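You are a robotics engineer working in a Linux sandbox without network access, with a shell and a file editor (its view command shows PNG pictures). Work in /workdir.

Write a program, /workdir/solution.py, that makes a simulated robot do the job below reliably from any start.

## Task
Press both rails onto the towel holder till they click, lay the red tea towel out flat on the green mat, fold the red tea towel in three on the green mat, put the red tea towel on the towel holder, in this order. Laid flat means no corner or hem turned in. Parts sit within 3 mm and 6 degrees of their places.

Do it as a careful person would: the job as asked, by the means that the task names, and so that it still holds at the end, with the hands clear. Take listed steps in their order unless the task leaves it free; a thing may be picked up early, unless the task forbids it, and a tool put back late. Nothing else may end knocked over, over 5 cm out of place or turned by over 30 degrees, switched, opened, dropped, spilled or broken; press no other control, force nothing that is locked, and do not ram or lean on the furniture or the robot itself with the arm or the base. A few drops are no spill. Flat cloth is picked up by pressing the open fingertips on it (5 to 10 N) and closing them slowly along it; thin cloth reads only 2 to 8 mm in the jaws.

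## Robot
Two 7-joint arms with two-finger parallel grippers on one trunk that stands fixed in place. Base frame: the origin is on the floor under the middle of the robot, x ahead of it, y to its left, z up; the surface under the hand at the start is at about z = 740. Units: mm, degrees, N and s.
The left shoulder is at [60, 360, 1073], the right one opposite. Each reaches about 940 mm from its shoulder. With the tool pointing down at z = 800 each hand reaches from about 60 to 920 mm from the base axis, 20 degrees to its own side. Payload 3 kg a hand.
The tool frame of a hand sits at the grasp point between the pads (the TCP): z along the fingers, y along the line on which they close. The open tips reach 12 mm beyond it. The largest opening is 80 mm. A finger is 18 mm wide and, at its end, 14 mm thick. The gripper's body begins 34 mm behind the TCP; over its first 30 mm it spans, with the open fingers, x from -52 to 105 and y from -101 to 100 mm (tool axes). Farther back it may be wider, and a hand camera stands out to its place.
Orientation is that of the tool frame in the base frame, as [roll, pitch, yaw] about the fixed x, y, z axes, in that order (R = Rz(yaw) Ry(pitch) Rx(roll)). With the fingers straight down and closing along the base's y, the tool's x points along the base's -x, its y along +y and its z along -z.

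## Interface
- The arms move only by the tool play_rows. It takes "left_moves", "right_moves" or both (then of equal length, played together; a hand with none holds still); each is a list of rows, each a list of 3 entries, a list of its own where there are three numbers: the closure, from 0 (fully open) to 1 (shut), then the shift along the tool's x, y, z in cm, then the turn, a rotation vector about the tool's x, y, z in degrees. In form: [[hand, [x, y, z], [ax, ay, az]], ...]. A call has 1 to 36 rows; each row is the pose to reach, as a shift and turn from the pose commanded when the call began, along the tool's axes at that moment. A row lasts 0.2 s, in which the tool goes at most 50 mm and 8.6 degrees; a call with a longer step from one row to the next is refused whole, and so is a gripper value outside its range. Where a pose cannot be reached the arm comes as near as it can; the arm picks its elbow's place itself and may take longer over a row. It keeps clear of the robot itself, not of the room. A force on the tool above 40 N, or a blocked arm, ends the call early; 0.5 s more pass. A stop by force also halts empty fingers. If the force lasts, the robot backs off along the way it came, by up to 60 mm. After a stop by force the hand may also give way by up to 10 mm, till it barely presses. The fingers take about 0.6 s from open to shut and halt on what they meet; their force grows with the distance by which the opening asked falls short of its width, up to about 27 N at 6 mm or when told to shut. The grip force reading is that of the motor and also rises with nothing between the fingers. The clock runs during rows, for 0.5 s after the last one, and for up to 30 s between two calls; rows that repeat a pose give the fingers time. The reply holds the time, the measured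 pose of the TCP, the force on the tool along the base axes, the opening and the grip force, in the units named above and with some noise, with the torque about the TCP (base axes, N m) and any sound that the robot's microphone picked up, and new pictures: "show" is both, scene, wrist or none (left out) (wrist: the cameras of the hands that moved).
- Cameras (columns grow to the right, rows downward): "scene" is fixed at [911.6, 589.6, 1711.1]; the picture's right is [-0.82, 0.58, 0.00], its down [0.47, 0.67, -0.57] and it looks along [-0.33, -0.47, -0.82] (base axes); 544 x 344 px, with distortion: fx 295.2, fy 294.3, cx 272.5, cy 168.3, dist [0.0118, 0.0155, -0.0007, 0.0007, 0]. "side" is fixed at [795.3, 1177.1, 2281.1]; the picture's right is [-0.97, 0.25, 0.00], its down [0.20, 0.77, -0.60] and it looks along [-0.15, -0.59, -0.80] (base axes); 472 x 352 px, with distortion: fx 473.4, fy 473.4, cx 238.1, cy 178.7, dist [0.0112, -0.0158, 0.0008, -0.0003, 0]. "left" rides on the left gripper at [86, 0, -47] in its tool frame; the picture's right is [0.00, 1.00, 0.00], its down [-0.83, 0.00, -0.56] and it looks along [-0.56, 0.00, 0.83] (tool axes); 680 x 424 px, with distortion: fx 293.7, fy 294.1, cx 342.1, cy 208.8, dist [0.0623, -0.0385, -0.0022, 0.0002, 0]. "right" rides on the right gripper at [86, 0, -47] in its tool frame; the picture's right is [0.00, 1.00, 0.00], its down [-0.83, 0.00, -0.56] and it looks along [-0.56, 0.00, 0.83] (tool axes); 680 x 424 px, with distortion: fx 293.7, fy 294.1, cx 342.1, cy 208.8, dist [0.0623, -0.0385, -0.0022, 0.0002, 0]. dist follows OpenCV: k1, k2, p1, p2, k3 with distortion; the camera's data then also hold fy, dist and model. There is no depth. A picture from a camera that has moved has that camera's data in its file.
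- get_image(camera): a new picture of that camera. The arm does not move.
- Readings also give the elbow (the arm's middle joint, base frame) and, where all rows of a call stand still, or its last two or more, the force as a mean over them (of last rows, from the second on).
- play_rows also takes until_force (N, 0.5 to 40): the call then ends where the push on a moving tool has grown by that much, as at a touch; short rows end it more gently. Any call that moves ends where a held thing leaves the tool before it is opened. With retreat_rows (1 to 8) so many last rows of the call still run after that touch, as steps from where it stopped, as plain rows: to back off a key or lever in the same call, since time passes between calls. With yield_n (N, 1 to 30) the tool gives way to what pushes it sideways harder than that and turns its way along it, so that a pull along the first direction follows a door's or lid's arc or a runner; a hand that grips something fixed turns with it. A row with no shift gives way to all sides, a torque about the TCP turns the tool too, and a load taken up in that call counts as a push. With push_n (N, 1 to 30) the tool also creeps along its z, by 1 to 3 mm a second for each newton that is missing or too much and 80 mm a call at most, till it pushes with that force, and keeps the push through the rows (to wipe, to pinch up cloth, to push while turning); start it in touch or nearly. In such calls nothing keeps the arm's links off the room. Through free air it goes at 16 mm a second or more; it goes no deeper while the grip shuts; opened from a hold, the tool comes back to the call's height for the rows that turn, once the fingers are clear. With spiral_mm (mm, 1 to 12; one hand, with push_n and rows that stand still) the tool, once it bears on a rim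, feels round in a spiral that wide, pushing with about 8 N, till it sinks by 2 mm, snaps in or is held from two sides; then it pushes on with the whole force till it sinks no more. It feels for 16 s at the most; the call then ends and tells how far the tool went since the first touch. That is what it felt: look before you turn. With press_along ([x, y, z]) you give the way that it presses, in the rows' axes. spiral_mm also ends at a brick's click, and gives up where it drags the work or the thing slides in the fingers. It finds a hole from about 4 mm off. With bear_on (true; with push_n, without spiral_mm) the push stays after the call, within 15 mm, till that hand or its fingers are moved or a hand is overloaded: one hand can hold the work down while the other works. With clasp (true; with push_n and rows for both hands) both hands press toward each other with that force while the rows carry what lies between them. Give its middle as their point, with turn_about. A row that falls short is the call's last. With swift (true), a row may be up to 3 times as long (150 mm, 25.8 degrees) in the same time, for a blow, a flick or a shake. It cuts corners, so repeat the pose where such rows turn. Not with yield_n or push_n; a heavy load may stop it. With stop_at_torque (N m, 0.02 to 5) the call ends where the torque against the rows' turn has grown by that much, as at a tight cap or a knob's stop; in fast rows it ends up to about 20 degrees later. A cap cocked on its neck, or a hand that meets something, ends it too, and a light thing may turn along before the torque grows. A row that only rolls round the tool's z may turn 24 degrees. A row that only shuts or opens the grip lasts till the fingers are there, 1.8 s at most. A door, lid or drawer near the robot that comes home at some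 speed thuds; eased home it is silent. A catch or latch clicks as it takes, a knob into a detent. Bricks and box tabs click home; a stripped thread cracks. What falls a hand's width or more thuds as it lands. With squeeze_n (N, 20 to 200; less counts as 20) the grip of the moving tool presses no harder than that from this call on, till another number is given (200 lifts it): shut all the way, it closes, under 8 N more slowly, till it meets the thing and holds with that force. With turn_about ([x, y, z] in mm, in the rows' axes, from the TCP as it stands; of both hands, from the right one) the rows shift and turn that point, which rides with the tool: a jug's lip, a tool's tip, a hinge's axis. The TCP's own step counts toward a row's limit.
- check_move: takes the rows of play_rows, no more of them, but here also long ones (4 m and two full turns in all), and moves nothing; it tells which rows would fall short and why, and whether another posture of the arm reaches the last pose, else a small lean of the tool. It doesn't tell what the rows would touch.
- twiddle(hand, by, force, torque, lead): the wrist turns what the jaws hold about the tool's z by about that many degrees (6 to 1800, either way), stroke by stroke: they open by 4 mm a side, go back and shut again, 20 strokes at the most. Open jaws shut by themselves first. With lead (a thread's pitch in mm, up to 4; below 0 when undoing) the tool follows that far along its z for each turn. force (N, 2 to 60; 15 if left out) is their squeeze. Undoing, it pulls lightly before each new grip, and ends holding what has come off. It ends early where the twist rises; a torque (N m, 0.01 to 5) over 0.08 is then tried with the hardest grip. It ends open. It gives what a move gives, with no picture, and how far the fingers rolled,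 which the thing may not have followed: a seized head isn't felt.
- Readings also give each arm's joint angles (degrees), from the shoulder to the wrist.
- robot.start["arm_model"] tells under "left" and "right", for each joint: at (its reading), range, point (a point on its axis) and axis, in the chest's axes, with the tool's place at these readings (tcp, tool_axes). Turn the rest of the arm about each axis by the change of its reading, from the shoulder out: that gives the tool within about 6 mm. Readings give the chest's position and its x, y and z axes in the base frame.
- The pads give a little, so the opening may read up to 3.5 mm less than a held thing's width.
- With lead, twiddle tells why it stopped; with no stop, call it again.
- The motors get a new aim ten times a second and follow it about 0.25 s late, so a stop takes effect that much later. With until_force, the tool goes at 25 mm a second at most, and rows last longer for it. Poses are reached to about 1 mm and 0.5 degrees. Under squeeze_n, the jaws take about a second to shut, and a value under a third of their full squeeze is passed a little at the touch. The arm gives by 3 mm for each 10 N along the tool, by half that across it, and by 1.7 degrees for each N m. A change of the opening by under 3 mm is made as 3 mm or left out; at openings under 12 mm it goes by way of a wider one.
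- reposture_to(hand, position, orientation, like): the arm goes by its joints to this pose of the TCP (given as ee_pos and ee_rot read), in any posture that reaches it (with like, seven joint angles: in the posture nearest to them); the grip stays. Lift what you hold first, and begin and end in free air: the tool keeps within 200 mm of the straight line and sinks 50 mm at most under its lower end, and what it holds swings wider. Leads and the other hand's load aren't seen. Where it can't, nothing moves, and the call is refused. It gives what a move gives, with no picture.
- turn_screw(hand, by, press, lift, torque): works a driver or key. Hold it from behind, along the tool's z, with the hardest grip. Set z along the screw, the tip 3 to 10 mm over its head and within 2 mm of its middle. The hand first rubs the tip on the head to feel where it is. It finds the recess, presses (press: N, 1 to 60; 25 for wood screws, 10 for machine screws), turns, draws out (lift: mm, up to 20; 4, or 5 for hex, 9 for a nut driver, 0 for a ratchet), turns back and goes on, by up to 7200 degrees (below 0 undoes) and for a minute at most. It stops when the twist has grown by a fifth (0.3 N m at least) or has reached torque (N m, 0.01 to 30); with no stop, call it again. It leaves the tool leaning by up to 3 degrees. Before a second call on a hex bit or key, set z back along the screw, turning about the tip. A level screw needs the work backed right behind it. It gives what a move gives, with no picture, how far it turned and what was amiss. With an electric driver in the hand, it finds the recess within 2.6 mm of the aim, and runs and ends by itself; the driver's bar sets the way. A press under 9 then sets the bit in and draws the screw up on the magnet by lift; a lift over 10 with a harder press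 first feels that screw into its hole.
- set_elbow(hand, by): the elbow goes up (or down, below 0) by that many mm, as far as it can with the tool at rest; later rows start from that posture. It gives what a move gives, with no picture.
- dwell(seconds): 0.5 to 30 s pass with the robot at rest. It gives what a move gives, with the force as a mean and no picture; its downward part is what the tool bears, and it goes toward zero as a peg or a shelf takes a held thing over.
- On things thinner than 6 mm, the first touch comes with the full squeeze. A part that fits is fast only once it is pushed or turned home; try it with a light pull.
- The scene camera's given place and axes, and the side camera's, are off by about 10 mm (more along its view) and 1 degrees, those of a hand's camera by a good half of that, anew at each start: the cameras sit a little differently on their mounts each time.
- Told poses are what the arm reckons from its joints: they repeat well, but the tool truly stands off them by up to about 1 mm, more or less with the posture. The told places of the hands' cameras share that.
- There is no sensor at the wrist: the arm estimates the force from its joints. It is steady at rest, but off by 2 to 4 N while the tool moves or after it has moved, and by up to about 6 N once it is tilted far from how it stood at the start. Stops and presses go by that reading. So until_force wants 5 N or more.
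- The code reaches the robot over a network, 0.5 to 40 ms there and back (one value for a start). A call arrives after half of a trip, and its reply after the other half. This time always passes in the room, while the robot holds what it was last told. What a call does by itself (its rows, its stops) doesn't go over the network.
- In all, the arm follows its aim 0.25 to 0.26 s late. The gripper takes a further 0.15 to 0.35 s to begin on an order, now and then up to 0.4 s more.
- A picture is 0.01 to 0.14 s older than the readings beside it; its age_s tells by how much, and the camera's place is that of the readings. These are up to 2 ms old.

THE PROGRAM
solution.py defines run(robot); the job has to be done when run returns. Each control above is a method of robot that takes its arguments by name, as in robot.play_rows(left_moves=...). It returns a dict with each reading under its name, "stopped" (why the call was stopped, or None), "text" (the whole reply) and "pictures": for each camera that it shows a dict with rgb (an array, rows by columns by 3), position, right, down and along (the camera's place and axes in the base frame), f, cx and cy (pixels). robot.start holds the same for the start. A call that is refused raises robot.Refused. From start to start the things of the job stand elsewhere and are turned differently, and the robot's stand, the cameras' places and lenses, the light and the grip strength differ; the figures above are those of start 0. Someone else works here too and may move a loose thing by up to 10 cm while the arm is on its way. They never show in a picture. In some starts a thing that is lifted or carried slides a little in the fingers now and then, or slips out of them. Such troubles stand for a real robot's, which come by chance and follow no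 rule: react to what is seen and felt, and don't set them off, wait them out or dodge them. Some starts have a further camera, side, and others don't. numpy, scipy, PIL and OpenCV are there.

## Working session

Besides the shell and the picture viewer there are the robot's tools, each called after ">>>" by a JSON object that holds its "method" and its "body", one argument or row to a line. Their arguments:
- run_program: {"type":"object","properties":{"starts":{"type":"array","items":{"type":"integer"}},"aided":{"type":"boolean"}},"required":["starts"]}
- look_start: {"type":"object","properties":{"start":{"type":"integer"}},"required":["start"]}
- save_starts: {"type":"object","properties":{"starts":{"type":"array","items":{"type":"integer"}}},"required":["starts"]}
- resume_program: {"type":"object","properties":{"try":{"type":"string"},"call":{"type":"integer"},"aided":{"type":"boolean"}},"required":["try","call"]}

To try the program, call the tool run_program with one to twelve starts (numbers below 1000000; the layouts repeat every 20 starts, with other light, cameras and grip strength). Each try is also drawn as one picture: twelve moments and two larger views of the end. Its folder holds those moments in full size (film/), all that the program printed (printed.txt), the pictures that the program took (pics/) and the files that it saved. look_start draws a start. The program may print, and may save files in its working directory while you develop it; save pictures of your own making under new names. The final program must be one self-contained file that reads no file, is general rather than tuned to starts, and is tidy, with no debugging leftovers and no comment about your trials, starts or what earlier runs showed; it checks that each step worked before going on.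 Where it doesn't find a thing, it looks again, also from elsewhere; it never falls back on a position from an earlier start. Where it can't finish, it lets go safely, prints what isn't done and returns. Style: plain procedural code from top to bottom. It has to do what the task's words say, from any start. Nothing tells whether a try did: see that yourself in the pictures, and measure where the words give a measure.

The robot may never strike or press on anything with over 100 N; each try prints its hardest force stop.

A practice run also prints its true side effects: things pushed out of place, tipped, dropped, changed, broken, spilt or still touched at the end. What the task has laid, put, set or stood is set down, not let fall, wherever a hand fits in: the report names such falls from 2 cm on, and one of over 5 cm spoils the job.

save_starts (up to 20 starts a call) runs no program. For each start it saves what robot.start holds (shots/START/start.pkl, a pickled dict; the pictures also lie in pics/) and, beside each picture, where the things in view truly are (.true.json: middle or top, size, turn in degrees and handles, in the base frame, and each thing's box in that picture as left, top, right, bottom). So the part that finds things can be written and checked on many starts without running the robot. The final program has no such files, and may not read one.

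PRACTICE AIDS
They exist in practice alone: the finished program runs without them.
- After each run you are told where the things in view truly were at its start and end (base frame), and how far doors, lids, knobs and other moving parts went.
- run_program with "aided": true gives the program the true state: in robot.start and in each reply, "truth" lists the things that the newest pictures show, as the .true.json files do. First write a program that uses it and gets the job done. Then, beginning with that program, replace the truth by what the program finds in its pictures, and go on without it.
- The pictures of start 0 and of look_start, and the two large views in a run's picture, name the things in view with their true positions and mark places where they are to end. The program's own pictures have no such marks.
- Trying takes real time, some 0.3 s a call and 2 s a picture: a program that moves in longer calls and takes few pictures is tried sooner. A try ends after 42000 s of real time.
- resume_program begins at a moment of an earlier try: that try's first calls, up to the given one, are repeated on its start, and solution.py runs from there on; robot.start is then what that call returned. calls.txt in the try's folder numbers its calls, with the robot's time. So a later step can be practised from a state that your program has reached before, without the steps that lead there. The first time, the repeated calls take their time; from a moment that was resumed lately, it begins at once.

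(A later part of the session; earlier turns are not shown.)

```bash
cd /workdir; cat src/50_cloth_vision.py; cat src/90_run.py; cat build.sh
```

```text
# ---------------------------------------------------------------- seeing the towel

def spot_towel(view, z=TABLE + 2):
    """The towel from above: its patch, its rim and the run of its stripes."""
    middle = state['mat']['xy']
    grid = plan_grid(middle + [3 - FRONT, -660], middle + [480, 640], 1.5)
    level = levels(view, grid, z)
    red = cv2.morphologyEx((level < RED).astype(np.uint8), cv2.MORPH_OPEN, disc(3))
    patches = blobs(cv2.morphologyEx(red, cv2.MORPH_CLOSE, disc(13)), 2500)
    if not patches:
        return None
    mask = patches[0]
    blue = np.nan_to_num(plan(view, 'logs', grid, z)[..., 2])
    core = cv2.erode(red, disc(5)).astype(np.float32)
    red_blue = cv2.blur(blue * core, (31, 31)) / np.maximum(cv2.blur(core, (31, 31)), 1e-3)
    white = (blue > red_blue + 1.0) & (level < 0.25)
    mask = mask | (white & (cv2.dilate(mask.astype(np.uint8), disc(11)) > 0))
    mask = cv2.morphologyEx(mask.astype(np.uint8), cv2.MORPH_CLOSE, disc(5))
    contour = max(cv2.findContours(mask, cv2.RETR_EXTERNAL, cv2.CHAIN_APPROX_NONE)[0], key=len)
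    mask = cv2.fillPoly(np.zeros_like(mask), [contour], 1)
    rim = grid[contour[:, 0, 1], contour[:, 0, 0]]
    run = np.r_[0, np.cumsum(np.linalg.norm(np.diff(rim, axis=0), axis=1))]
    rim = np.stack([np.interp(np.arange(0, run[-1], 2.0), run, rim[:, k]) for k in (0, 1)], 1)
    slope = np.gradient(smooth(np.nan_to_num(level)))
    points = grid[mask > 0]
    return {'grid': grid, 'mask': mask, 'rim': rim, 'points': points, 'xy': points.mean(0),
            'opened': len(points) * 1.5 ** 2 / (LONG * SHORT), 'level': level, 'paleness': blue - red_blue,
            'stripes': -(slope[0] + 1j * slope[1]) ** 2 * cv2.erode(mask, disc(7)),
            'cut_off': np.isnan(level[cv2.dilate(mask, disc(7)) > 0]).sum() > 20}


def cells_of(towel, points):
    cells = np.rint((points - towel['grid'][0, 0]) / 1.5).astype(int)
    return (np.clip(cells[..., 0], 0, towel['mask'].shape[0] - 1), np.clip(cells[..., 1], 0, towel['mask'].shape[1] - 1))


def stripe_run(towel, xy, radius):
    """Heading of the stripes round a place, and how well they agree on it (0 to 1)."""
    near = towel['points'][np.linalg.norm(towel['points'] - xy, axis=1) < radius]
    votes = towel['stripes'][cells_of(towel, near)]
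    return np.degrees(np.angle(votes.sum())) / 2, abs(votes.sum()) / (np.abs(votes).sum() + 1e-9)


def true_corners(towel):
    """Corners of the rim where one hem runs with the stripes and the other across them, the squarest first.

    `long` and `inward` lead along these two hems, and `white` tells the long hem that has a stripe on it from the other.
    """
    rim = towel['rim']
    back, ahead = np.roll(rim, 18, 0) - rim, np.roll(rim, -18, 0) - rim
    sharpness = np.sum(back * ahead, 1) / (np.linalg.norm(back, axis=1) * np.linalg.norm(ahead, axis=1) + 1e-9)
    corners = []
    for k in np.argsort(-sharpness):
        if sharpness[k] < -0.5:
            break
        around = np.roll(rim, 26 - k, 0)[:53]
        if sharpness[k] < np.roll(sharpness, 10 - k)[:21].max():
            continue
        middles = [around[:22].mean(0), around[31:].mean(0)]
        sides = [np.linalg.eigh(np.cov(part.T))[1][:, 1] for part in (around[:22], around[31:])]
        sides = [side * np.sign(side @ (middle - rim[k])) for side, middle in zip(sides, middles)]
        if abs(sides[0] @ sides[1]) > 0.5:
            continue
        xy = middles[0] + sides[0] * np.linalg.solve(np.c_[sides[0], -sides[1]], middles[1] - middles[0])[0]
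        inside = xy + 28 * (sides[0] + sides[1])
        if not towel['mask'][cells_of(towel, inside)] or np.linalg.norm(xy - rim[k]) > 9:
            continue
        beyond = xy + np.array([20 * sides[0] - 6 * sides[1], 20 * sides[1] - 6 * sides[0]])
        if np.isnan(towel['level'][cells_of(towel, beyond)]).any():
            continue
        stripes, agreement = stripe_run(towel, inside, 30)
        long, short = sorted(sides, key=lambda side: -abs(side @ way(stripes)))
        misfit = abs(nearest_turn(heading(long) - stripes, 0)) + abs(nearest_turn(heading(short) - stripes - 90, 0))
        if misfit < 30 and agreement > 0.55:
            inward = way(heading(long) + 90) * np.sign(way(heading(long) + 90) @ short)
            edge = xy + np.arange(2, 7)[:, None, None] * inward + np.arange(10, 36, 3)[:, None] * long
            corners.append({'xy': xy, 'long': long, 'inward': inward, 'misfit': misfit,
                            'white': towel['paleness'][cells_of(towel, edge)].mean(1).max() > 0.5})
    return sorted(corners, key=lambda corner: corner['misfit'])


def outline_box(towel):
    """Middle, length, width and heading of the smallest rectangle round the towel."""
    middle, size, angle = cv2.minAreaRect(towel['rim'].astype(np.float32))
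    return np.array(middle), max(size), min(size), angle + 90 * (size[1] > size[0])


def off_mat(towel):
    """By how much the towel stands out over the mat's edge."""
    mat = state['mat']
    local = (towel['rim'] - mat['xy']) @ np.array([way(mat['yaw']), way(mat['yaw'] + 90)]).T
    return (np.abs(local) - mat['size'][:2] / 2).max()


def lies_flat(towel):
    """Whether all four corners show, each hem has its full length, and all of it is on the mat."""
    corners = [corner['xy'] for corner in true_corners(towel)]
    spans = sorted(np.linalg.norm(a - b) for a, b in itertools.combinations(corners, 2))
    return (len(corners) == 4 and spans[0] > SHORT - 24 and spans[2] > LONG - 18 and towel['opened'] > 0.92
            and off_mat(towel) < 2)


def lies_folded(towel):
    _, length, breadth, _ = outline_box(towel)
    return (SHORT - 22 < length < SHORT + 22 and LONG / 3 - 18 < breadth < LONG / 3 + 25
            and towel['opened'] * LONG * SHORT > 0.85 * length * breadth)


def on_holder(towel):
    return np.all(np.abs(on_board(towel['rim'])).max(0) < [BOARD[0] / 2 + 12, SEAT])


def look_at_towel(robot, xy, hand='left', z=TABLE + 2):
    """The whole towel, seen from above its middle; it is sought all over the table if need be."""
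    elsewhere = [state['mat']['xy'] + [0, y] for y in (0, 330, -330)]
    towel = None
    for _ in range(5):
        towel = spot_towel(look(robot, hand, xy, 0, 470), z)
        if towel and np.linalg.norm(towel['xy'] - xy) < (45 if towel['cut_off'] else 110):
            break
        if not towel and not elsewhere:
            break
        xy = towel['xy'] if towel else elsewhere.pop(0)
        hand = 'left' if xy[1] > -130 else 'right'
    return towel


def clear_of_holder(xy, yaw):
    """Whether a hand that pinches there keeps its fingers off the board and its body off the rails."""
    board = state['board']
    local = (np.reshape(xy, (-1, 2)) - board['xy']) @ np.array([way(board['yaw']), way(board['yaw'] + 90)]).T
    clear = np.all(np.abs(local) < [105, 45], 1) | np.any(np.abs(local) > np.array(BOARD[:2]) / 2 + 48, 1)
    return clear & ~over_rails(xy, yaw, 62)


def pinch_poses(spots):
    """For each hand the pose with its fingertips on the cloth at (xy, yaw), and by how much reach and room fall short."""
    options = {}
    for hand, (xy, yaw) in spots.items():
        touch = at(xy, surface(xy) + 15)
        options[hand] = [(touch - 12 * at(axes[:2, 2], 0), axes) for _, axes in pitchings(hand, touch, yaw)]
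    return easiest(options)


def pinch_spot(towel, hand, wanted, yaw, freedom=0):
    """The place and yaw nearest to the wanted ones at which both open fingertips land on cloth."""
    near = towel['points'][np.linalg.norm(towel['points'] - wanted, axis=1) < 130][::3]
    best = None
    for turn in np.arange(-freedom, freedom + 1, 15):
        tips = np.array([a * way(yaw + turn) + b * way(yaw + turn + 90) for a in (-7, 7) for b in (-37, -31, 0, 31, 37)])
        fits = towel['mask'][cells_of(towel, near[:, None] + tips)].all(1) & clear_of_holder(near, yaw + turn)
        costs = np.where(fits, np.linalg.norm(near - wanted, axis=1) + 0.08 * abs(turn), np.inf)
        if fits.any() and (best is None or costs.min() < best[0]):
            spot = near[costs.argmin()], yaw + turn
            if within_turn(hand, *spot) and pinch_poses({hand: spot})[1] < 13:
                best = costs.min(), spot


def corner_spot(towel, hand, corner, astray=15):
    """The pinch that gathers the short hem at a corner, with the long hem leading away from the camera."""
    wanted = corner['xy'] + 10 * corner['long'] + 41 * corner['inward']
    spot = pinch_spot(towel, hand, wanted, heading(corner['long']))
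    return spot if spot and np.linalg.norm(spot[0] - wanted) < astray else None


def trailing_way(hand, corner):
    """1 or -1: the way along x in which a hand lays the towel from this corner with the same face up."""
    return -np.sign(corner['inward'] @ way(heading(corner['long']) + 90)) * (1 if hand == 'left' else -1)


def hem_ends(towel, corners, side):
    """The left and right end of the near (-1) or far (1) long hem of a towel that lies about along y.

    An end is a true corner if one shows there, else the outermost point, described like one.
    """
    along = way(nearest_turn(stripe_run(towel, towel['xy'], LONG)[0], 90))
    outward = side * way(heading(along) - 90)
    ends = []
    for way_out in (along, -along):
        tip = towel['rim'][np.argmax(towel['rim'] @ (way_out + 1.5 * outward))]
        fitting = [corner for corner in corners if corner['long'] @ way_out < -0.85 and corner['inward'] @ outward < -0.85
                   and np.linalg.norm(corner['xy'] - tip) < 110]
        ends.append(fitting[0] if fitting else {'xy': tip, 'long': -way_out, 'inward': -outward, 'misfit': 60})
    return ends


def choose_hem(towel, last_way):
    """Pinches at both ends of the long hem that is fitter to lay the towel from, and the way for it; None if neither is."""
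    corners, choices = true_corners(towel), []
    for side in (-1, 1):
        ends = hem_ends(towel, corners, side)
        span, misfit = np.linalg.norm(ends[0]['xy'] - ends[1]['xy']), ends[0]['misfit'] + ends[1]['misfit']
        square = abs(heading(ends[0]['xy'] - ends[1]['xy']) - 90) < 60
        if square and (towel['opened'] > 0.7 and span > 0.7 * LONG or misfit < 45 and span > 0.9 * LONG):
            spots = {hand: corner_spot(towel, hand, end, 70) for hand, end in zip(HANDS, ends)}
            if all(spots.values()) and pinch_poses(spots)[1] < 20:
                choices.append((min(span, LONG - 10) - 0.7 * misfit - 25 * (side == last_way) - 6 * side, spots, side))
    return max(choices, key=lambda choice: choice[0])[1:] if choices else None


def fold_pinches(towel):
    """Pairs of pinches at both long hems, a third of the way along them, the easiest first."""
    corners = true_corners(towel)
    hems, choices = [hem_ends(towel, corners, side) for side in (-1, 1)], []
    for share in (1 / 3, 2 / 3):
        near, far = (left['xy'] + share * (right['xy'] - left['xy']) for left, right in hems)
        across = unit(far - near)
        for order in (1, -1):
            spots = {hand: pinch_spot(towel, hand, xy + 10 * way_in, heading(way_in))
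                     for hand, (xy, way_in) in zip(HANDS[::order], ((near, across), (far, -across)))}
            if all(spots.values()):
                choices.append((pinch_poses(spots)[1] + order * (near[1] + far[1]) / 200, spots))
    return [spots for _, spots in sorted(choices, key=lambda choice: choice[0])]


# ---------------------------------------------------------------- the job

def stow_towel(robot, towel, home):
    """Slides the holder back beside the folded towel and lays that on it; True once it is seen lying there."""
    short = max(home[1] + holder_reach()[1] + 20 - towel['rim'][:, 1].min(), 0)
    if not slide_holder(robot, home + short * unit(state['board']['xy'] - home)):
        return False
    for _ in range(3):
        towel = look_at_towel(robot, towel['xy'], 'right')
        if not towel or not lies_folded(towel):
            return False
        carried = carry_stack(robot, towel)
        put_down(robot)
        if carried:
            look_at_holder(robot)
            towel = look_at_towel(robot, state['board']['xy'], 'right', BOARD_TOP + 6)
            if not towel or lies_folded(towel) and on_holder(towel):
                return bool(towel)
    return False


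def do_job(robot):
    """Goes through the steps in their order; returns what is left undone, or None."""
    if not survey(robot):
        return 'the mat or the holder was not found, so nothing was begun'
    home = mount_rails(robot)
    if home is None:
        return 'the rails are not both clicked on; the towel was not begun'
    if not clear_mat(robot):
        return 'the holder could not be slid clear of the mat; the towel was not begun'
    undone, xy = 'the towel is not folded in three and on the holder', state['mat']['xy'] + [0, MAT[1] / 2]
    for attempt in range(5):
        towel = spread_towel(robot, xy)
        if not towel:
            undone = 'the towel is not laid flat, folded or on the holder'
            break
        folded = fold_towel(robot, towel, attempt)
        put_down(robot)
        xy = state['mat']['xy']
        towel = folded and look_at_towel(robot, xy + [0, 60])
        if towel and lies_folded(towel) and off_mat(towel) < 2:
            if stow_towel(robot, towel, home):
                undone = None
                break
            clear_mat(robot)
    if np.linalg.norm(state['board']['xy'] - home) > 35 and not slide_holder(robot, home):
        return (undone + '; ' if undone else '') + 'the holder is not back in its place'
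    return undone


def run(robot):
    state.update(readings=robot.start, opening={hand: 80 for hand in HANDS}, clicks=0, tints={},
                 mount={hand: np.zeros(6) for hand in HANDS})
    try:
        undone = do_job(robot)
    except robot.Refused as refusal:
        undone = f'the job broke off at a refused move ({refusal})'
    put_down(robot)
    go(robot, **{hand: parked(hand) for hand in HANDS})
    print(f'Not done: {undone}.' if undone else 'Done: both rails clicked on, the towel folded in three and on the holder.')
#!/bin/bash
# build.sh [dev [run-file]]
cd /workdir
if [ "$1" = dev ]; then
  { cat src/[1-8]*.py; cat ${2:-src/90_run.py}; echo "TRACE = 'survey look_at_holder take_bar mount_rail stand_up draw_from_wall slide_holder pull_plan look_at_towel choose_hem pinch grip_tip grip_corner take_other_end hang_and_trail hang hang_and_lay open_out lay_flat fold_towel lies_flat lies_folded scoop lay_end carry_stack stow_towel on_holder do_job'.split()"; cat dev/hooks.py; } > solution.py
else cat src/[1-9]*.py > solution.py; fi
python3 -m py_compile solution.py && wc -l solution.py
```

```bash
cd /workdir; cat src/60_cloth.py; cat dev/body_lay.py; cat dev/mk.py; cat dev/lays.py
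```

```text
# ---------------------------------------------------------------- handling the towel

def touch_down(robot, spots, opening):
    """Brings the open fingertips down to the cloth at (xy, yaw)."""
    poses, _ = pinch_poses(spots)
    farthest = max(touch[0] for touch, _ in poses.values())
    above = {hand: (touch + [0, 0, 45 if touch[0] < farthest - 100 else 95], axes, opening)
             for hand, (touch, axes) in poses.items()}
    if not (go(robot, **above) if len(above) == 2 else go_alone(robot, *next(iter(above.items())))):
        return False
    return travel(robot, **{hand: [(touch + [0, 0, rise], axes) for rise in (30, 18, 8, 0)]
                            for hand, (touch, axes) in poses.items()})


def pinch(robot, spots, opening=60):
    """Presses the open fingertips on the cloth and shuts them along it."""
    if not touch_down(robot, spots, opening):
        return False
    play(robot, {hand: [pose(hand) + (width,) for width in (opening, opening, opening, opening, 0, 0)] for hand in spots},
         push_n=8)
    travel(robot, rest=1, **{hand: [(pose(hand)[0] + [0, 0, 12], pose(hand)[1])] for hand in spots})
    return holds(*spots)


def drag(robot, spots, shift):
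    """Presses the open fingertips on the cloth and slides it over the mat."""
    if touch_down(robot, spots, 60):
        steps = np.r_[0, 0, 0, 0, np.linspace(0.05, 1, 9), 1]
        play(robot, {hand: [(pose(hand)[0] + s * at(shift, 0), pose(hand)[1], 60) for s in steps] for hand in spots}, push_n=7)
    lift_off(robot, spots)


def put_down(robot):
    """Lowers whatever cloth is still held to the table, away from its edge and from the holder, and opens both hands."""
    high = [hand for hand in HANDS if holds(hand) and pose(hand)[0][2] > surface(pose(hand)[0][:2]) + 45]
    if high:
        middle = state['mat']['xy']
        places = np.array([pose(hand)[0] for hand in high])
        shift = np.array([np.clip(middle[0] + 20, 500, 640) - places[:, 0].mean(), max(middle[1] - 150 - places[:, 1].min(), 0), 0])
        for hand in HANDS:
            if hand not in high and not holds(hand):
                go(robot, **{hand: parked(hand)})
        for step in (40, 20):
            routes = {hand: [leaning(hand, place + shift, yaw_of(pose(hand)[1])),
                             pitched(hand, at(place + shift, TABLE + 28), yaw_of(pose(hand)[1]))]
                      for hand, place in zip(high, places)}
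            if max(pose(hand)[0][2] for hand in high) > TABLE + 45:
                travel(robot, step=step, **routes)
                places = np.array([pose(hand)[0] for hand in high])
                shift = np.array([40, 0, 0])
    shut = [hand for hand in HANDS if state['opening'][hand] == 0]
    if shut:
        let_go(robot, shut, 60)


def grip_tip(robot, hand, towel, toward):
    """Pinches the part of the towel that stands out farthest that way."""
    for attempt in range(3):
        tip = towel['points'][np.argmax(towel['points'] @ toward)]
        inward = unit(towel['points'][np.linalg.norm(towel['points'] - tip, axis=1) < 60].mean(0) - tip)
        spot = pinch_spot(towel, hand, tip + (10 + 25 * attempt) * inward, easy_yaw(hand, tip), 75)
        if not spot:
            break
        if pinch(robot, {hand: spot}, opening=60 + 6 * attempt):
            return True
        let_go(robot, [hand], 60)
        towel = spot_towel(look(robot, hand, tip + 60 * inward, 0, 400))
        if not towel:
            break
    return False


def grip_corner(robot, hand, towel, corners):
    """Pinches the first of these corners that proves a single layer and returns it; the last one tried stays held."""
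    spots = [(corner, corner_spot(towel, hand, corner)) for corner in corners]
    for corner, spot in [(corner, spot) for corner, spot in spots if spot][:2]:
        if state['opening'][hand] == 0:
            let_go(robot, [hand], 60)
        if pinch(robot, {hand: spot}) and gap(hand) < ONE_LAYER:
            return corner
    return None


def hang_and_trail(robot, hand):
    """Lets the towel hang from one hand, then lays it in a band along the mat; returns where the band begins."""
    middle = state['mat']['xy']
    side = 1 if hand == 'left' else -1
    begin = np.array([np.clip(middle[0] - 20, 470, 570), middle[1] / 2 - 60 if hand == 'left' else 170])
    position, axes = pose(hand)
    high, low = at(begin, 1275), at(begin + [0, side * (510 if hand == 'left' else 290)], 775)
    lifted = at(position, 1050) + 0.3 * at(begin - position[:2], 0)
    route = [(position + [0, 0, 60], axes), leaning(hand, lifted, easy_yaw(hand, lifted)), leaning(hand, high, 0)]
    if travel(robot, rest=3, **{hand: route}) and holds(hand) and travel(robot, **{hand: [pitched(hand, low, 0)]}):
        return begin if holds(hand) else None
    return None


def carry_both(robot, turns, places, **options):
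    """Takes both hands through (middle, z, half their distance, yaw), each turned by its own angle from that yaw."""
    route = []
    for middle, z, half, yaw in places:
        tilted = pitchings if z < 800 else leanings
        route.append(easiest({hand: tilted(hand, at(middle + side * half * way(yaw + 90), z), yaw + turns[hand])
                              for hand, side in zip(HANDS, (1, -1))})[0])
    if not travel(robot, **options, **{hand: [poses[hand] for poses in route] for hand in HANDS}):
        return False
    return holds(*HANDS) and all(np.linalg.norm(pose(hand)[0] - route[-1][hand][0]) < 25 for hand in HANDS)


def between_hands():
    """The middle between the hands, half their distance, and the way they face."""
    left, right = pose('left')[0][:2], pose('right')[0][:2]
    return (left + right) / 2, np.linalg.norm(left - right) / 2, nearest_turn(heading(left - right) - 90, 0, 360)


def hang(robot, turns, place, top, widest):
    """Lifts what both hands hold till it hangs free over a place and draws it taut; half its width, or None if it slipped."""
    middle, half, yaw = between_hands()
    half = min(half, widest - 15)
    if not carry_both(robot, turns, [(middle + s * (place - middle), z, half, yaw * turned) for s, z, turned in
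                                     ((0.1, 830, 0.8), (0.45, (top + 860) / 2, 0.4), (0.85, top + 15, 0), (1, top, 0))],
                      step=40, rest=1):
        return None
    slack = carry_both(robot, turns, [(place, top, widest, 0)], step=5, until_force=5)
    return between_hands()[1] - (0 if slack else 3) if holds(*HANDS) else None


def hang_and_lay(robot, turns, widest, hanging, end, onward):
    """Lets the towel hang from both hands and lays it along x till they are at `end`, or as far on as it needs.

    The hands come straight down at last, so that the hem which sticks out below them isn't swept under.
    """
    begin = np.array([np.clip(end[0] - onward * (hanging + 50), max(350, state['mat']['xy'][0] - FRONT + 10), 850), end[1]])
    end = np.array([max(end[0], begin[0] + hanging), end[1]]) if onward > 0 else end
    half = hang(robot, turns, begin, TABLE + hanging + 55, widest)
    return bool(half) and carry_both(robot, turns, [
        (begin + [onward * 12, 0], TABLE + hanging + 14, half, 0), (end - [onward * 50, 0], TABLE + 58, half, 0),
        (end - [onward * 15, 0], TABLE + 46, half, 0), (end, TABLE + 42, half, 0), (end, TABLE + 40, half, 0),
        (end, TABLE + 27, half, 0), (end, TABLE + 16, half, 0)], step=35)


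def lay_flat(robot, onward):
    """Lays the towel on the mat from the long hem whose corners the hands hold, and strokes the pleat out of that hem."""
    middle = state['mat']['xy']
    end = middle + [onward * 55 + np.clip((540 - middle[0]) / 6, -10, 12), 8]
    if hang_and_lay(robot, CAMERAS_OUT, LONG / 2 - 8, 225, end, onward):
        play(robot, {hand: [(pose(hand)[0] + [onward * shift, 0, 0], pose(hand)[1], width) for shift, width in
                            ((0, 0), (0, 0), (0, 0), (0, 0), (2, 20), (8, 40), (16, 40), (25, 40), (35, 40), (45, 40), (54, 40), (60, 40))]
                     for hand in HANDS}, push_n=7)
        lift_off(robot, HANDS)


def take_anywhere(robot, towel, attempt):
    """Pinches a tip of the towel, on another side from one attempt to the next; returns the hand, or None."""
    hand = 'left' if towel['xy'][1] > state['mat']['xy'][1] - 120 else 'right'
    outward = towel['rim'] - towel['xy']
    merit = np.linalg.norm(outward, axis=1) * (attempt % 3 < 2) + 0.3 * outward @ way(90 + 130 * attempt * (hand == 'left'))
    merit -= 500 * np.array([spare_reach(hand, at(xy, TABLE + 14), down(0, -15)) < 0 for xy in towel['rim']])
    return hand if grip_tip(robot, hand, towel, unit(outward[np.argmax(merit)])) else None


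def take_other_end(robot, first, xy):
    """With the left hand at one corner, the right one takes the other corner of that long hem, if it shows.

    Returns the towel as seen, and that corner if it is held.
    """
    towel = spot_towel(look(robot, 'right', xy, 0, 400))
    held = pose('left')[0][:2]
    mates = [corner for corner in (true_corners(towel) if towel else []) if corner['white'] == first['white']
             and unit(held - corner['xy']) @ corner['long'] > 0.9 and 320 < np.linalg.norm(held - corner['xy']) < 480]
    return towel, grip_corner(robot, 'right', towel, mates)


def open_out(robot, towel, attempt):
    """Works toward holding both corners of a long hem and lays the towel from them; returns the way of that, or 0.

    Hung by any part and trailed, the towel tends to show a corner. Held there and at the far end, it hangs
    folded on its diagonal, and laid down like that it shows the two other corners.
    """
    first = attempt % 3 < 2 and grip_corner(robot, 'left', towel, true_corners(towel))
    hand = 'left' if holds('left') else take_anywhere(robot, towel, attempt)
    begin = hang_and_trail(robot, hand) if hand else None
    if begin is None or not first:
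        return 0
    towel, second = take_other_end(robot, first, begin + [0, 110])
    if not second:
        if not towel or not holds('right') and not grip_tip(robot, 'right', towel, way(-90)):
            return 0
        middle, onward = state['mat']['xy'], -trailing_way('left', first)
        end = np.array([max(middle[0] - 150, 420) if onward < 0 else middle[0] + 100, middle[1] / 2 + 40])
        turns = dict(CAMERAS_OUT, right=nearest_turn(yaw_of(pose('right')[1]) - between_hands()[2], 60, 360))
        if not hang_and_lay(robot, turns, 240, 245, end, onward):
            return 0
        let_go(robot, ['right'], 60)
        _, second = take_other_end(robot, first, np.array([pose('left')[0][0] - 130 * onward, end[1] - 70]))
    if not second:
        return 0
    onward = min(trailing_way('left', first), trailing_way('right', second))
    lay_flat(robot, onward)
    return onward


def spread_towel(robot, xy):
    """Works the towel till it lies flat on the mat; returns how it lies then."""
    last_way, attempts, lays = 0, 0, 0
    for _ in range(20):
        towel = look_at_towel(robot, xy)
        if not towel or lies_flat(towel):
            return towel
        hem = choose_hem(towel, last_way) if lays < 4 else None
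        if hem:
            spots, last_way = hem
            lays += 1
            if pinch(robot, spots):
                lay_flat(robot, last_way)
        else:
            last_way, lays = open_out(robot, towel, attempts), 0
            attempts = 0 if last_way else attempts + 1
        put_down(robot)
        xy = state['mat']['xy'] + [20, 20 if last_way else 150]
    return None


def fold_towel(robot, towel, attempt):
    """Lifts the towel at a third of its length, lays its long end on the mat and the two other thirds back over that."""
    choices = fold_pinches(towel)
    if not choices or not pinch(robot, choices[attempt % len(choices)]):
        return False
    held, _, facing = between_hands()
    onward = -np.sign((towel['xy'] - held) @ way(facing)) * way(0)
    middle = state['mat']['xy']
    hem = middle + [np.clip(520 - middle[0], -50, 50), 80] - LONG / 6 * onward
    half = hang(robot, CAMERAS_OUT, hem - 25 * onward, TABLE + 320, SHORT / 2)
    if not half or not carry_both(robot, CAMERAS_OUT, [(hem + along * onward, TABLE + height, half, 0)
                                                       for along, height in FOLDING], step=20):
        return False
    here = {hand: pose(hand) for hand in HANDS}
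    play(robot, {hand: [(position + at(-onward * shift, rise), axes, 30) for shift, rise in
                        ((0, 0), (13, 1), (26, 2), (38, 3), (47, 20), (47, 60))]
                 for hand, (position, axes) in here.items()})
    return True


def carry_plan(towel):
    """Which end of the folded towel to take and at which yaw, and the way and yaw for laying it on the holder."""
    middle, _, _, angle = outline_box(towel)
    strip = towel['points'][np.abs((towel['points'] - middle) @ way(angle + 90)) < 15] - middle
    board, plans = state['board'], []
    for lead, onward, flip in itertools.product((angle, angle + 180), (board['yaw'], board['yaw'] + 180), (-90, 90)):
        grip = middle + ((strip @ way(lead)).max() - 36) * way(lead)
        begin, end = (board['xy'] + s * way(onward) for s in (-140, 145))
        yaws = [nearest_turn(course + flip, easy_yaw('right', xy), 360) for course, xy in ((lead, grip), (onward, end))]
        strain = max(abs(yaw - easy_yaw('right', xy)) for yaw, xy in zip(yaws, (grip, end)))
        spare = min(spare_reach('right', at(xy, z), down(0)) for xy, z in
                    ((grip, TABLE + 20), (begin, BOARD_TOP + 265), (end, BOARD_TOP + 20)))
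        room = min(room_at_wall(xy, yaws[1]) for xy in (begin, end)) - 10 - 200 * over_rails(grip, yaws[0])[0]
        plans.append((min(spare, 10) + 3 * min(room, 0) - max(strain, 90) - 0.05 * abs(yaws[1] - yaws[0]),
                      (grip, way(lead), yaws[0], way(onward), yaws[1])))
    return max(plans, key=lambda item: item[0])[1]


def scoop(robot, grip, outward, yaw):
    """Pinches the folded towel with one fingertip on the mat just past its end, which turns all layers up between the pads."""
    axes = down(yaw, 0, -2.5 * np.sign(outward @ way(yaw + 90)))
    if not go_alone(robot, 'right', (at(grip, TABLE + 70), axes, 80)):
        return False
    travel(robot, right=[(at(grip, TABLE + z), axes) for z in (45, 33, 24, 17)])
    play(robot, {'right': [pose('right') + (width,) for width in (80, 80, 80, 70, 60, 50, 40, 30, 20, 10, 0, 0)]}, push_n=10)
    travel(robot, step=25, rest=1, right=[(at(grip, TABLE + 30), axes), (at(grip - 25 * outward, TABLE + 100), axes)])
    return holds('right')


def lay_end(robot, xy, onward, yaw):
    """Draws the held end of the folded towel down to a place, and lets the part between the pads fall onward."""
    z, axes = surface(xy) + 19, down(yaw, 10)
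    route = [(at(xy - back * onward, z + rise), axes) for back, rise in ((45, 40), (12, 14), (0, 0))]
    if not travel(robot, step=25, rest=1, right=route) or not holds('right'):
        return False
    play(robot, {'right': [(at(xy + on * onward, z + rise), axes, width) for on, rise, width in
                           ((0, 0, 70), (4, 1, 70), (12, 2, 70), (20, 3, 70), (20, 3, 70), (26, 18, 70), (42, 28, 70), (50, 70, 70))]})
    return True


def carry_stack(robot, towel):
    """Lifts the folded towel by one end and draws it onto the holder between the rails; False if it slipped."""
    grip, outward, yaw, onward, last_yaw = carry_plan(towel)
    if not scoop(robot, grip, outward, yaw):
        return False
    if not 3.3 < gap('right') < 7:
        lay_end(robot, grip + 5 * outward, outward, yaw)
        return False
    middle, end = towel['xy'], state['board']['xy'] + 92 * onward
    top, begin = BAR_HEIGHT + 275, end - 228 * onward
    route = [(at(middle, top - 70), yaw)]
    route += [(at(middle + s * (begin - middle), top), yaw + s * (last_yaw - yaw)) for s in np.sin(np.linspace(0, np.pi / 2, 21)) ** 2]
    route += [(at(begin, BOARD_TOP + 265), last_yaw)]
    if not travel(robot, step=35, rest=5, right=[leaning('right', place, turn) for place, turn in route]) or not holds('right'):
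        return False
    travel(robot, step=25, right=[(at(begin + 12 * onward, BOARD_TOP + 222), down(last_yaw, 10))])
    return lay_end(robot, end, onward, last_yaw)

_hl = hang_and_lay
def hang_and_lay(robot, *a):
    r = _hl(robot, *a); photo(robot, 'left'); photo(robot, 'right'); return r
def trial(robot):
    for side in SIDES:
        towel = look_at_towel(robot, np.array([632., -110]))
        _log('FLAT', lies_flat(towel), off_mat(towel), towel['opened'])
        spots = {hand: corner_spot(towel, hand, end, 70) for hand, end in zip(HANDS, hem_ends(towel, true_corners(towel), side))}
        if pinch(robot, spots, 56): lay_flat(robot, side)
        put_down(robot)
    towel = look_at_towel(robot, np.array([632., -110]))
    _log('FLAT', lies_flat(towel), off_mat(towel), towel['opened'])
# mk.py run vNN body.py : builds a dev solution.py that resumes with the state saved at that photo
import sys, pickle, base64, subprocess, re
run, n, body = sys.argv[1:4]
d = pickle.load(open(f'/workdir/runs/{run}/v{int(n):02d}.pkl', 'rb'))
src = f'''
import pickle, base64
def run(robot):
    state.update(pickle.loads(base64.b64decode({base64.b64encode(pickle.dumps(d['state'])).decode()!r})))
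    state['readings'] = robot.start; state.setdefault('pops', 0); state.setdefault('rails', [])
    _D['calls'] = {int(re.search(r'photo v%02d \w+ call (\d+)' % int(n), open(f'/workdir/runs/{run}/log.txt').read()).group(1))}
    trial(robot)
''' + open(body).read()
open('/tmp/resume_run.py', 'w').write(src)
subprocess.run(['/workdir/build.sh', 'dev', '/tmp/resume_run.py'])
print(re.search(r'photo v%02d \w+ call (\d+)' % int(n), open(f'/workdir/runs/{run}/log.txt').read()).group(0))
exec(open('/workdir/dev/off.py').read())
run=sys.argv[1]; rows=[]
for k in range((len(glob.glob(f'/workdir/runs/{run}/v*.pkl'))-1)//3):
    a,b,c=(np.array(V(run,2+3*k+j)['rgb'][...,::-1]) for j in range(3))
    rows.append(np.hstack([a[170:424,240:440],b[170:424,240:440],c[0:254,150:530]]))
grid_of(rows,2)
```

```bash
cd /workdir; ls runs | tail -30; ls dev; cat dev/hooks.py; cat dev/off.py; ls runs/039_start14 runs/041_start14; cat runs/039_start14/log.txt | cut -c1-220 | head -70
```

```text
020_start25
020_start26
020_start27
020_start30
020_start33
020_start35
020_start38
021_start14
022_start14
023_start14
024_start14
025_start14
026_start14
027_start14
028_start14
029_start14
030_start14
031_start14
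032_start14
033_start14
034_start14
035_start14
036_start14
037_start14
038_start14
039_start14
040_start14
041_start14
042_start14
043_start14
after.py
allv.py
base.py
body_carry.py
body_carry_across.py
body_carry_along.py
body_catch.py
body_film.py
body_lay.py
body_plough1.py
body_pull.py
body_push_carry.py
body_rub.py
body_seat.py
cam.py
carry_view.py
choose.py
fake.py
hooks.py
layouts.py
lays.py
mk.py
mont.py
mont2.py
off.py
peeks.py
short.sh
src_013
src_020
strip.py
towels.py


# ======== development hooks (not part of the final program)
import pickle as _pk, time as _tm, functools as _ft, traceback as _tb
_D = {'n': 0, 'depth': 0, 't0': _tm.time()}
def _fmt(x, d=0):
    if isinstance(x, np.ndarray): return str(np.round(x, 1).tolist()) if x.size < 8 else '<a>'
    if isinstance(x, (float, np.floating)): return ('%.2f' if abs(x) < 2 else '%.1f') % x
    if isinstance(x, dict): return '{' + ' '.join('%s:%s' % (k, _fmt(v, d + 1)) for k, v in x.items() if k not in ('grid', 'mask', 'rim', 'points', 'level', 'stripes', 'paleness', 'size', 'edge', 'swell', 'ends')) + '}'
    if isinstance(x, (list, tuple)): return '(' + ' '.join(_fmt(v, d + 1) for v in x) + ')'
    return str(x) if isinstance(x, (str, int, bool, np.bool_, type(None), np.integer)) else ''
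def _log(*a):
    with open('log.txt', 'a') as f: f.write('%6.1f %4d ' % (state.get('readings', {}).get('time_s', 0), _tm.time() - _D['t0']) + '  ' * _D['depth'] + ' '.join(map(str, a)) + '\n')
def _trace(name):
    fn = globals()[name]
    @_ft.wraps(fn)
    def w(*a, **k):
        _log('>', name, _fmt(a[1:])[:170]); _D['depth'] += 1
        try: r = fn(*a, **k)
        finally: _D['depth'] -= 1
        _log('<', name, _fmt(r)[:260], 'w', gap('left'), gap('right')); return r
    globals()[name] = w
for _n in TRACE:
    if _n in globals(): _trace(_n)
_play = play
def play(robot, rows, **o):
    r = _play(robot, rows, **o); R = state['readings']; _D['calls'] = _D.get('calls', 0) + 1
    odd = [l[:150] for l in R['text'].splitlines() if l.startswith('heard') or 'short' in l or 'reach' in l]
    miss = max(np.linalg.norm(pose(h)[0] - p[-1][0]) for h, p in rows.items())
    with open('joints.txt', 'a') as f:
        for h in rows: f.write('%d %s %s yaw %d tilt %d q %s elbow %s w %s\n' % (_D['calls'], h[0], np.round(pose(h)[0]).astype(int).tolist(), yaw_of(pose(h)[1]), np.degrees(np.arccos(min(-pose(h)[1][2, 2], 1))), np.round(R[h + '_joint angles']).astype(int).tolist(), np.round(R[h + '_elbow']).astype(int).tolist(), gap(h)))
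    if odd or R['stopped'] or miss > 14 or 'push_n' in o:
        _log('! call', _D['calls'], o, *['%s %s F%s w%s' % (h[0], _fmt(pose(h)[0]), _fmt(np.array(R[h + '_contact_force'])), gap(h)) for h in rows], 'miss %.0f' % miss, (R['stopped'] or '')[:90], odd)
    return r
def photo(robot, hand):
    r = robot.get_image(camera=hand); pic = r['pictures'][hand]; _D['n'] += 1; _D['calls'] = _D.get('calls', 0) + 1
    keep = {k: v for k, v in state.items() if k != 'readings'}
    _pk.dump(dict(pic=pic, hand=hand, pose=pose(hand), gap=gap(hand), truth=r.get('truth'), state=keep), open('v%02d.pkl' % _D['n'], 'wb'))
    T = [t for t in r.get('truth') or [] if t['name'] == 'red tea towel']
    _log('photo', 'v%02d' % _D['n'], hand, 'call', _D['calls'], *([T[0].get('lies_open'), np.array(T[0].get('own_corners', [])).astype(int).tolist()] if T else []))
    return make_view(pic, hand, *pose(hand), gap(hand))
_run = run
def run(robot):
    _D['t0'] = _tm.time()
    try: _run(robot)
    except Exception: _log(_tb.format_exc()); print(_tb.format_exc()[-400:])
def peek(robot, tag, cam='scene'):
    r = robot.get_image(camera=cam); _D['calls'] = _D.get('calls', 0) + 1; _D['p'] = _D.get('p', 0) + 1
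    cv2.imwrite('p%02d.png' % _D['p'], r['pictures'][cam]['rgb'][..., ::-1])
    T = [t for t in r.get('truth') or [] if t['name'] == 'red tea towel']
    _log('peek p%02d' % _D['p'], tag, 'call', _D['calls'], 'w', gap('left'), gap('right'), *([T[0].get('lies_open'), np.array(T[0].get('own_corners', [])).astype(int).tolist()] if T else []))
class Late(Exception): pass
LIMIT = globals().get('LIMIT', 5400)
_play2 = play
def play(robot, rows, **o):
    if _tm.time() - _D['t0'] > LIMIT: raise Late()
    return _play2(robot, rows, **o)
_raise = raise_elbow
def raise_elbow(robot, hand):
    before = state['readings']; _raise(robot, hand)
    if state['readings'] is not before:
        _D['calls'] = _D.get('calls', 0) + 1
        _log('! elbow', hand, _fmt(pose(hand)[0]), before[hand + '_elbow'], state['readings'][hand + '_elbow'])
_unroll = unroll
def unroll(robot, hand):
    before = state['readings'][hand + '_joint angles']; r = _unroll(robot, hand)
    if r: _D['calls'] = _D.get('calls', 0) + 1
    if r or abs(before[4]) > 115: _log('! unroll', hand, r, before, state['readings'][hand + '_joint angles'])
    return r
import pickle, glob, time, sys, os, re
exec(''.join(open(f).read() for f in sorted(glob.glob('/workdir/src/[1-8]*.py'))))
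np.set_printoptions(precision=1, suppress=True)
def V(run, n, keep=False):
    d = pickle.load(open(f'/workdir/runs/{run}/v{n:02d}.pkl', 'rb'))
    if not keep: state.update(d['state'])
    v = make_view(d['pic'], d['hand'], *d['pose'], d['gap']); v['truth'] = d['truth']; v['pose'] = d['pose']; return v
def T(v, name): return [x for x in v['truth'] if x['name'] == name]
def grid_of(ims, cols, w=None):
    if w: ims = [cv2.resize(i, (w, int(w * ims[0].shape[0] / ims[0].shape[1])), interpolation=cv2.INTER_AREA) for i in ims]
    while len(ims) % cols: ims.append(ims[0] * 0)
    cv2.imwrite('/tmp/a.png', np.vstack([np.hstack(ims[i:i + cols]) for i in range(0, len(ims), cols)]))
def shown(v, tag=''):
    im = np.array(v['rgb'][..., ::-1]); im[np.isnan(v['tint'])] //= 2; cv2.putText(im, tag, (4, 24), 0, .9, (0, 255, 255), 2); return im
runs/039_start14:
calls.txt
film
film.png
joints.txt
log.txt
pics
printed.txt
solution.py
v01.pkl
v02.pkl
v03.pkl
v04.pkl
v05.pkl
v06.pkl
v07.pkl
v08.pkl
v09.pkl
v10.pkl

runs/041_start14:
calls.txt
film
film.png
joints.txt
log.txt
p01.png
p02.png
pics
printed.txt
solution.py
v01.pkl
v02.pkl
v03.pkl
v04.pkl
v05.pkl
v06.pkl
v07.pkl
v08.pkl
v09.pkl
v10.pkl
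v11.pkl
v12.pkl
v13.pkl
v14.pkl
 253.8    0 > look_at_towel ([632.0, -124.0])
 255.0    4   photo v01 left call 117 0.98 [[763, 105, 741], [493, 92, 741], [510, -350, 741], [783, -335, 744]]
 255.0    4 < look_at_towel {xy:[630.9, -124.0] opened:0.92 cut_off:False} w 13.5 14.0
 279.1  157 ! call 120 {'push_n': 8} l [724.9, 89.5, 753.7] F[2.0, 0.7, 7.7] w12.0 r [737.2, -317.3, 756.3] F[-0.4, -1.5, 8.9] w3.8 miss 3  []
 280.2  169 CAUGHT 80 4 1.5 8 11.5 3.8
 280.2  170 photo v02 left call 122 0.79 [[726, 102, 777], [520, 94, 741], [534, -349, 741], [745, -328, 780]]
 280.2  171 photo v03 right call 123 0.79 [[726, 102, 777], [520, 94, 741], [534, -349, 741], [745, -328, 780]]
 286.1  204 > look_at_towel ([632.0, -124.0])
 290.6  218   photo v04 left call 127 0.9 [[775, 99, 741], [530, 92, 741], [547, -351, 741], [784, -337, 741]]
 290.6  218 < look_at_towel {xy:[654.0, -125.5] opened:0.83 cut_off:False} w 14.5 14.2
 303.7  315 ! call 130 {'push_n': 8} l [554.0, 79.8, 753.7] F[1.4, 0.8, 7.9] w3.0 r [566.5, -332.9, 756.0] F[0.2, -0.2, 8.3] w3.0 miss 2  []
 304.8  325 CAUGHT 50 5 1.5 8 2.8 2.8
 304.8  327 photo v05 left call 132 0.86 [[768, 110, 741], [561, 87, 790], [575, -349, 788], [787, -330, 741]]
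 304.8  328 photo v06 right call 133 0.86 [[768, 110, 741], [561, 87, 790], [575, -349, 788], [787, -330, 741]]
 309.2  363 > look_at_towel ([632.0, -124.0])
 313.1  377   photo v07 left call 137 0.95 [[758, 111, 741], [533, 98, 742], [521, -345, 741], [786, -329, 741]]
 313.1  377 < look_at_towel {xy:[642.5, -125.4] opened:0.87 cut_off:False} w 14.2 14.5
 328.9  486 ! call 140 {'push_n': 8} l [737.7, 90.6, 757.2] F[-0.7, -1.1, 9.0] w8.5 r [760.6, -311.7, 755.9] F[-0.5, 0.1, 8.3] w4.2 miss 3  []
 330.1  496 CAUGHT 64 16 1.5 8 3.2 4.2
 330.1  498 photo v08 left call 142 0.83 [[729, 103, 801], [526, 81, 741], [561, -357, 741], [752, -328, 787]]
 330.1  499 photo v09 right call 143 0.83 [[728, 103, 801], [526, 81, 741], [561, -357, 741], [752, -328, 786]]
 334.7  534 > look_at_towel ([632.0, -124.0])
 338.5  546   photo v10 left call 147 0.9 [[780, 104, 741], [535, 82, 741], [574, -359, 741], [792, -335, 743]]
 338.5  546 < look_at_towel {xy:[668.2, -124.8] opened:0.83 cut_off:False} w 14.0 14.0
```

```bash
cd /workdir; python3 dev/lays.py 041_start14; cp /tmp/a.png /tmp/b.png; cat dev/body_film.py; cat dev/allv.py; python3 dev/allv.py 039_start14 5 380
```

```text
def snap(robot, tag):
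    _log('TAG', tag, *[_fmt(pose(h)[0]) for h in HANDS], gap('left'), gap('right')); photo(robot, 'left'); photo(robot, 'right')
def trial(robot):
    side = 1
    towel = look_at_towel(robot, np.array([632., -110]))
    ends = hem_ends(towel, true_corners(towel), side)
    spots = {hand: (end['xy'] + 10 * end['long'] + depth * end['inward'], heading(end['long'])) for hand, end, depth in zip(HANDS, ends, (41, 33))}
    pinch(robot, spots, 56)
    snap(robot, 'pinched')
    end = np.array([700., -100]); begin = end - [272, 0]
    half = hang(robot, CAMERAS_OUT, begin, TABLE + 277, LONG / 2 - 8)
    _log('half', half); snap(robot, 'hanging'); peek(robot, 'hanging')
    carry_both(robot, CAMERAS_OUT, [(begin + [12, 0], TABLE + 236, half, 0), (end - [0, 0], TABLE + 62, half, 0)], step=35)
    snap(robot, 'high'); peek(robot, 'high')
    carry_both(robot, CAMERAS_OUT, [(end, TABLE + 15, half, 0)], step=15)
    snap(robot, 'down')
    here = {hand: pose(hand) for hand in HANDS}
    play(robot, {hand: [(position, axes, 70)] * 2 for hand, (position, axes) in here.items()})
    snap(robot, 'open')
    play(robot, {hand: [(position + [0, 0, z], axes, 70) for z in (20, 50)] for hand, (position, axes) in here.items()})
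    snap(robot, 'up')
    towel = look_at_towel(robot, np.array([632., -110]))
exec(open('/workdir/dev/off.py').read())
run=sys.argv[1]; ns=[int(a) for a in sys.argv[4:]] or [int(f[-6:-4]) for f in sorted(glob.glob(f'/workdir/runs/{run}/v*.pkl'))]
grid_of([shown(V(run,n),str(n)) for n in ns],int(sys.argv[2]),int(sys.argv[3]))
```

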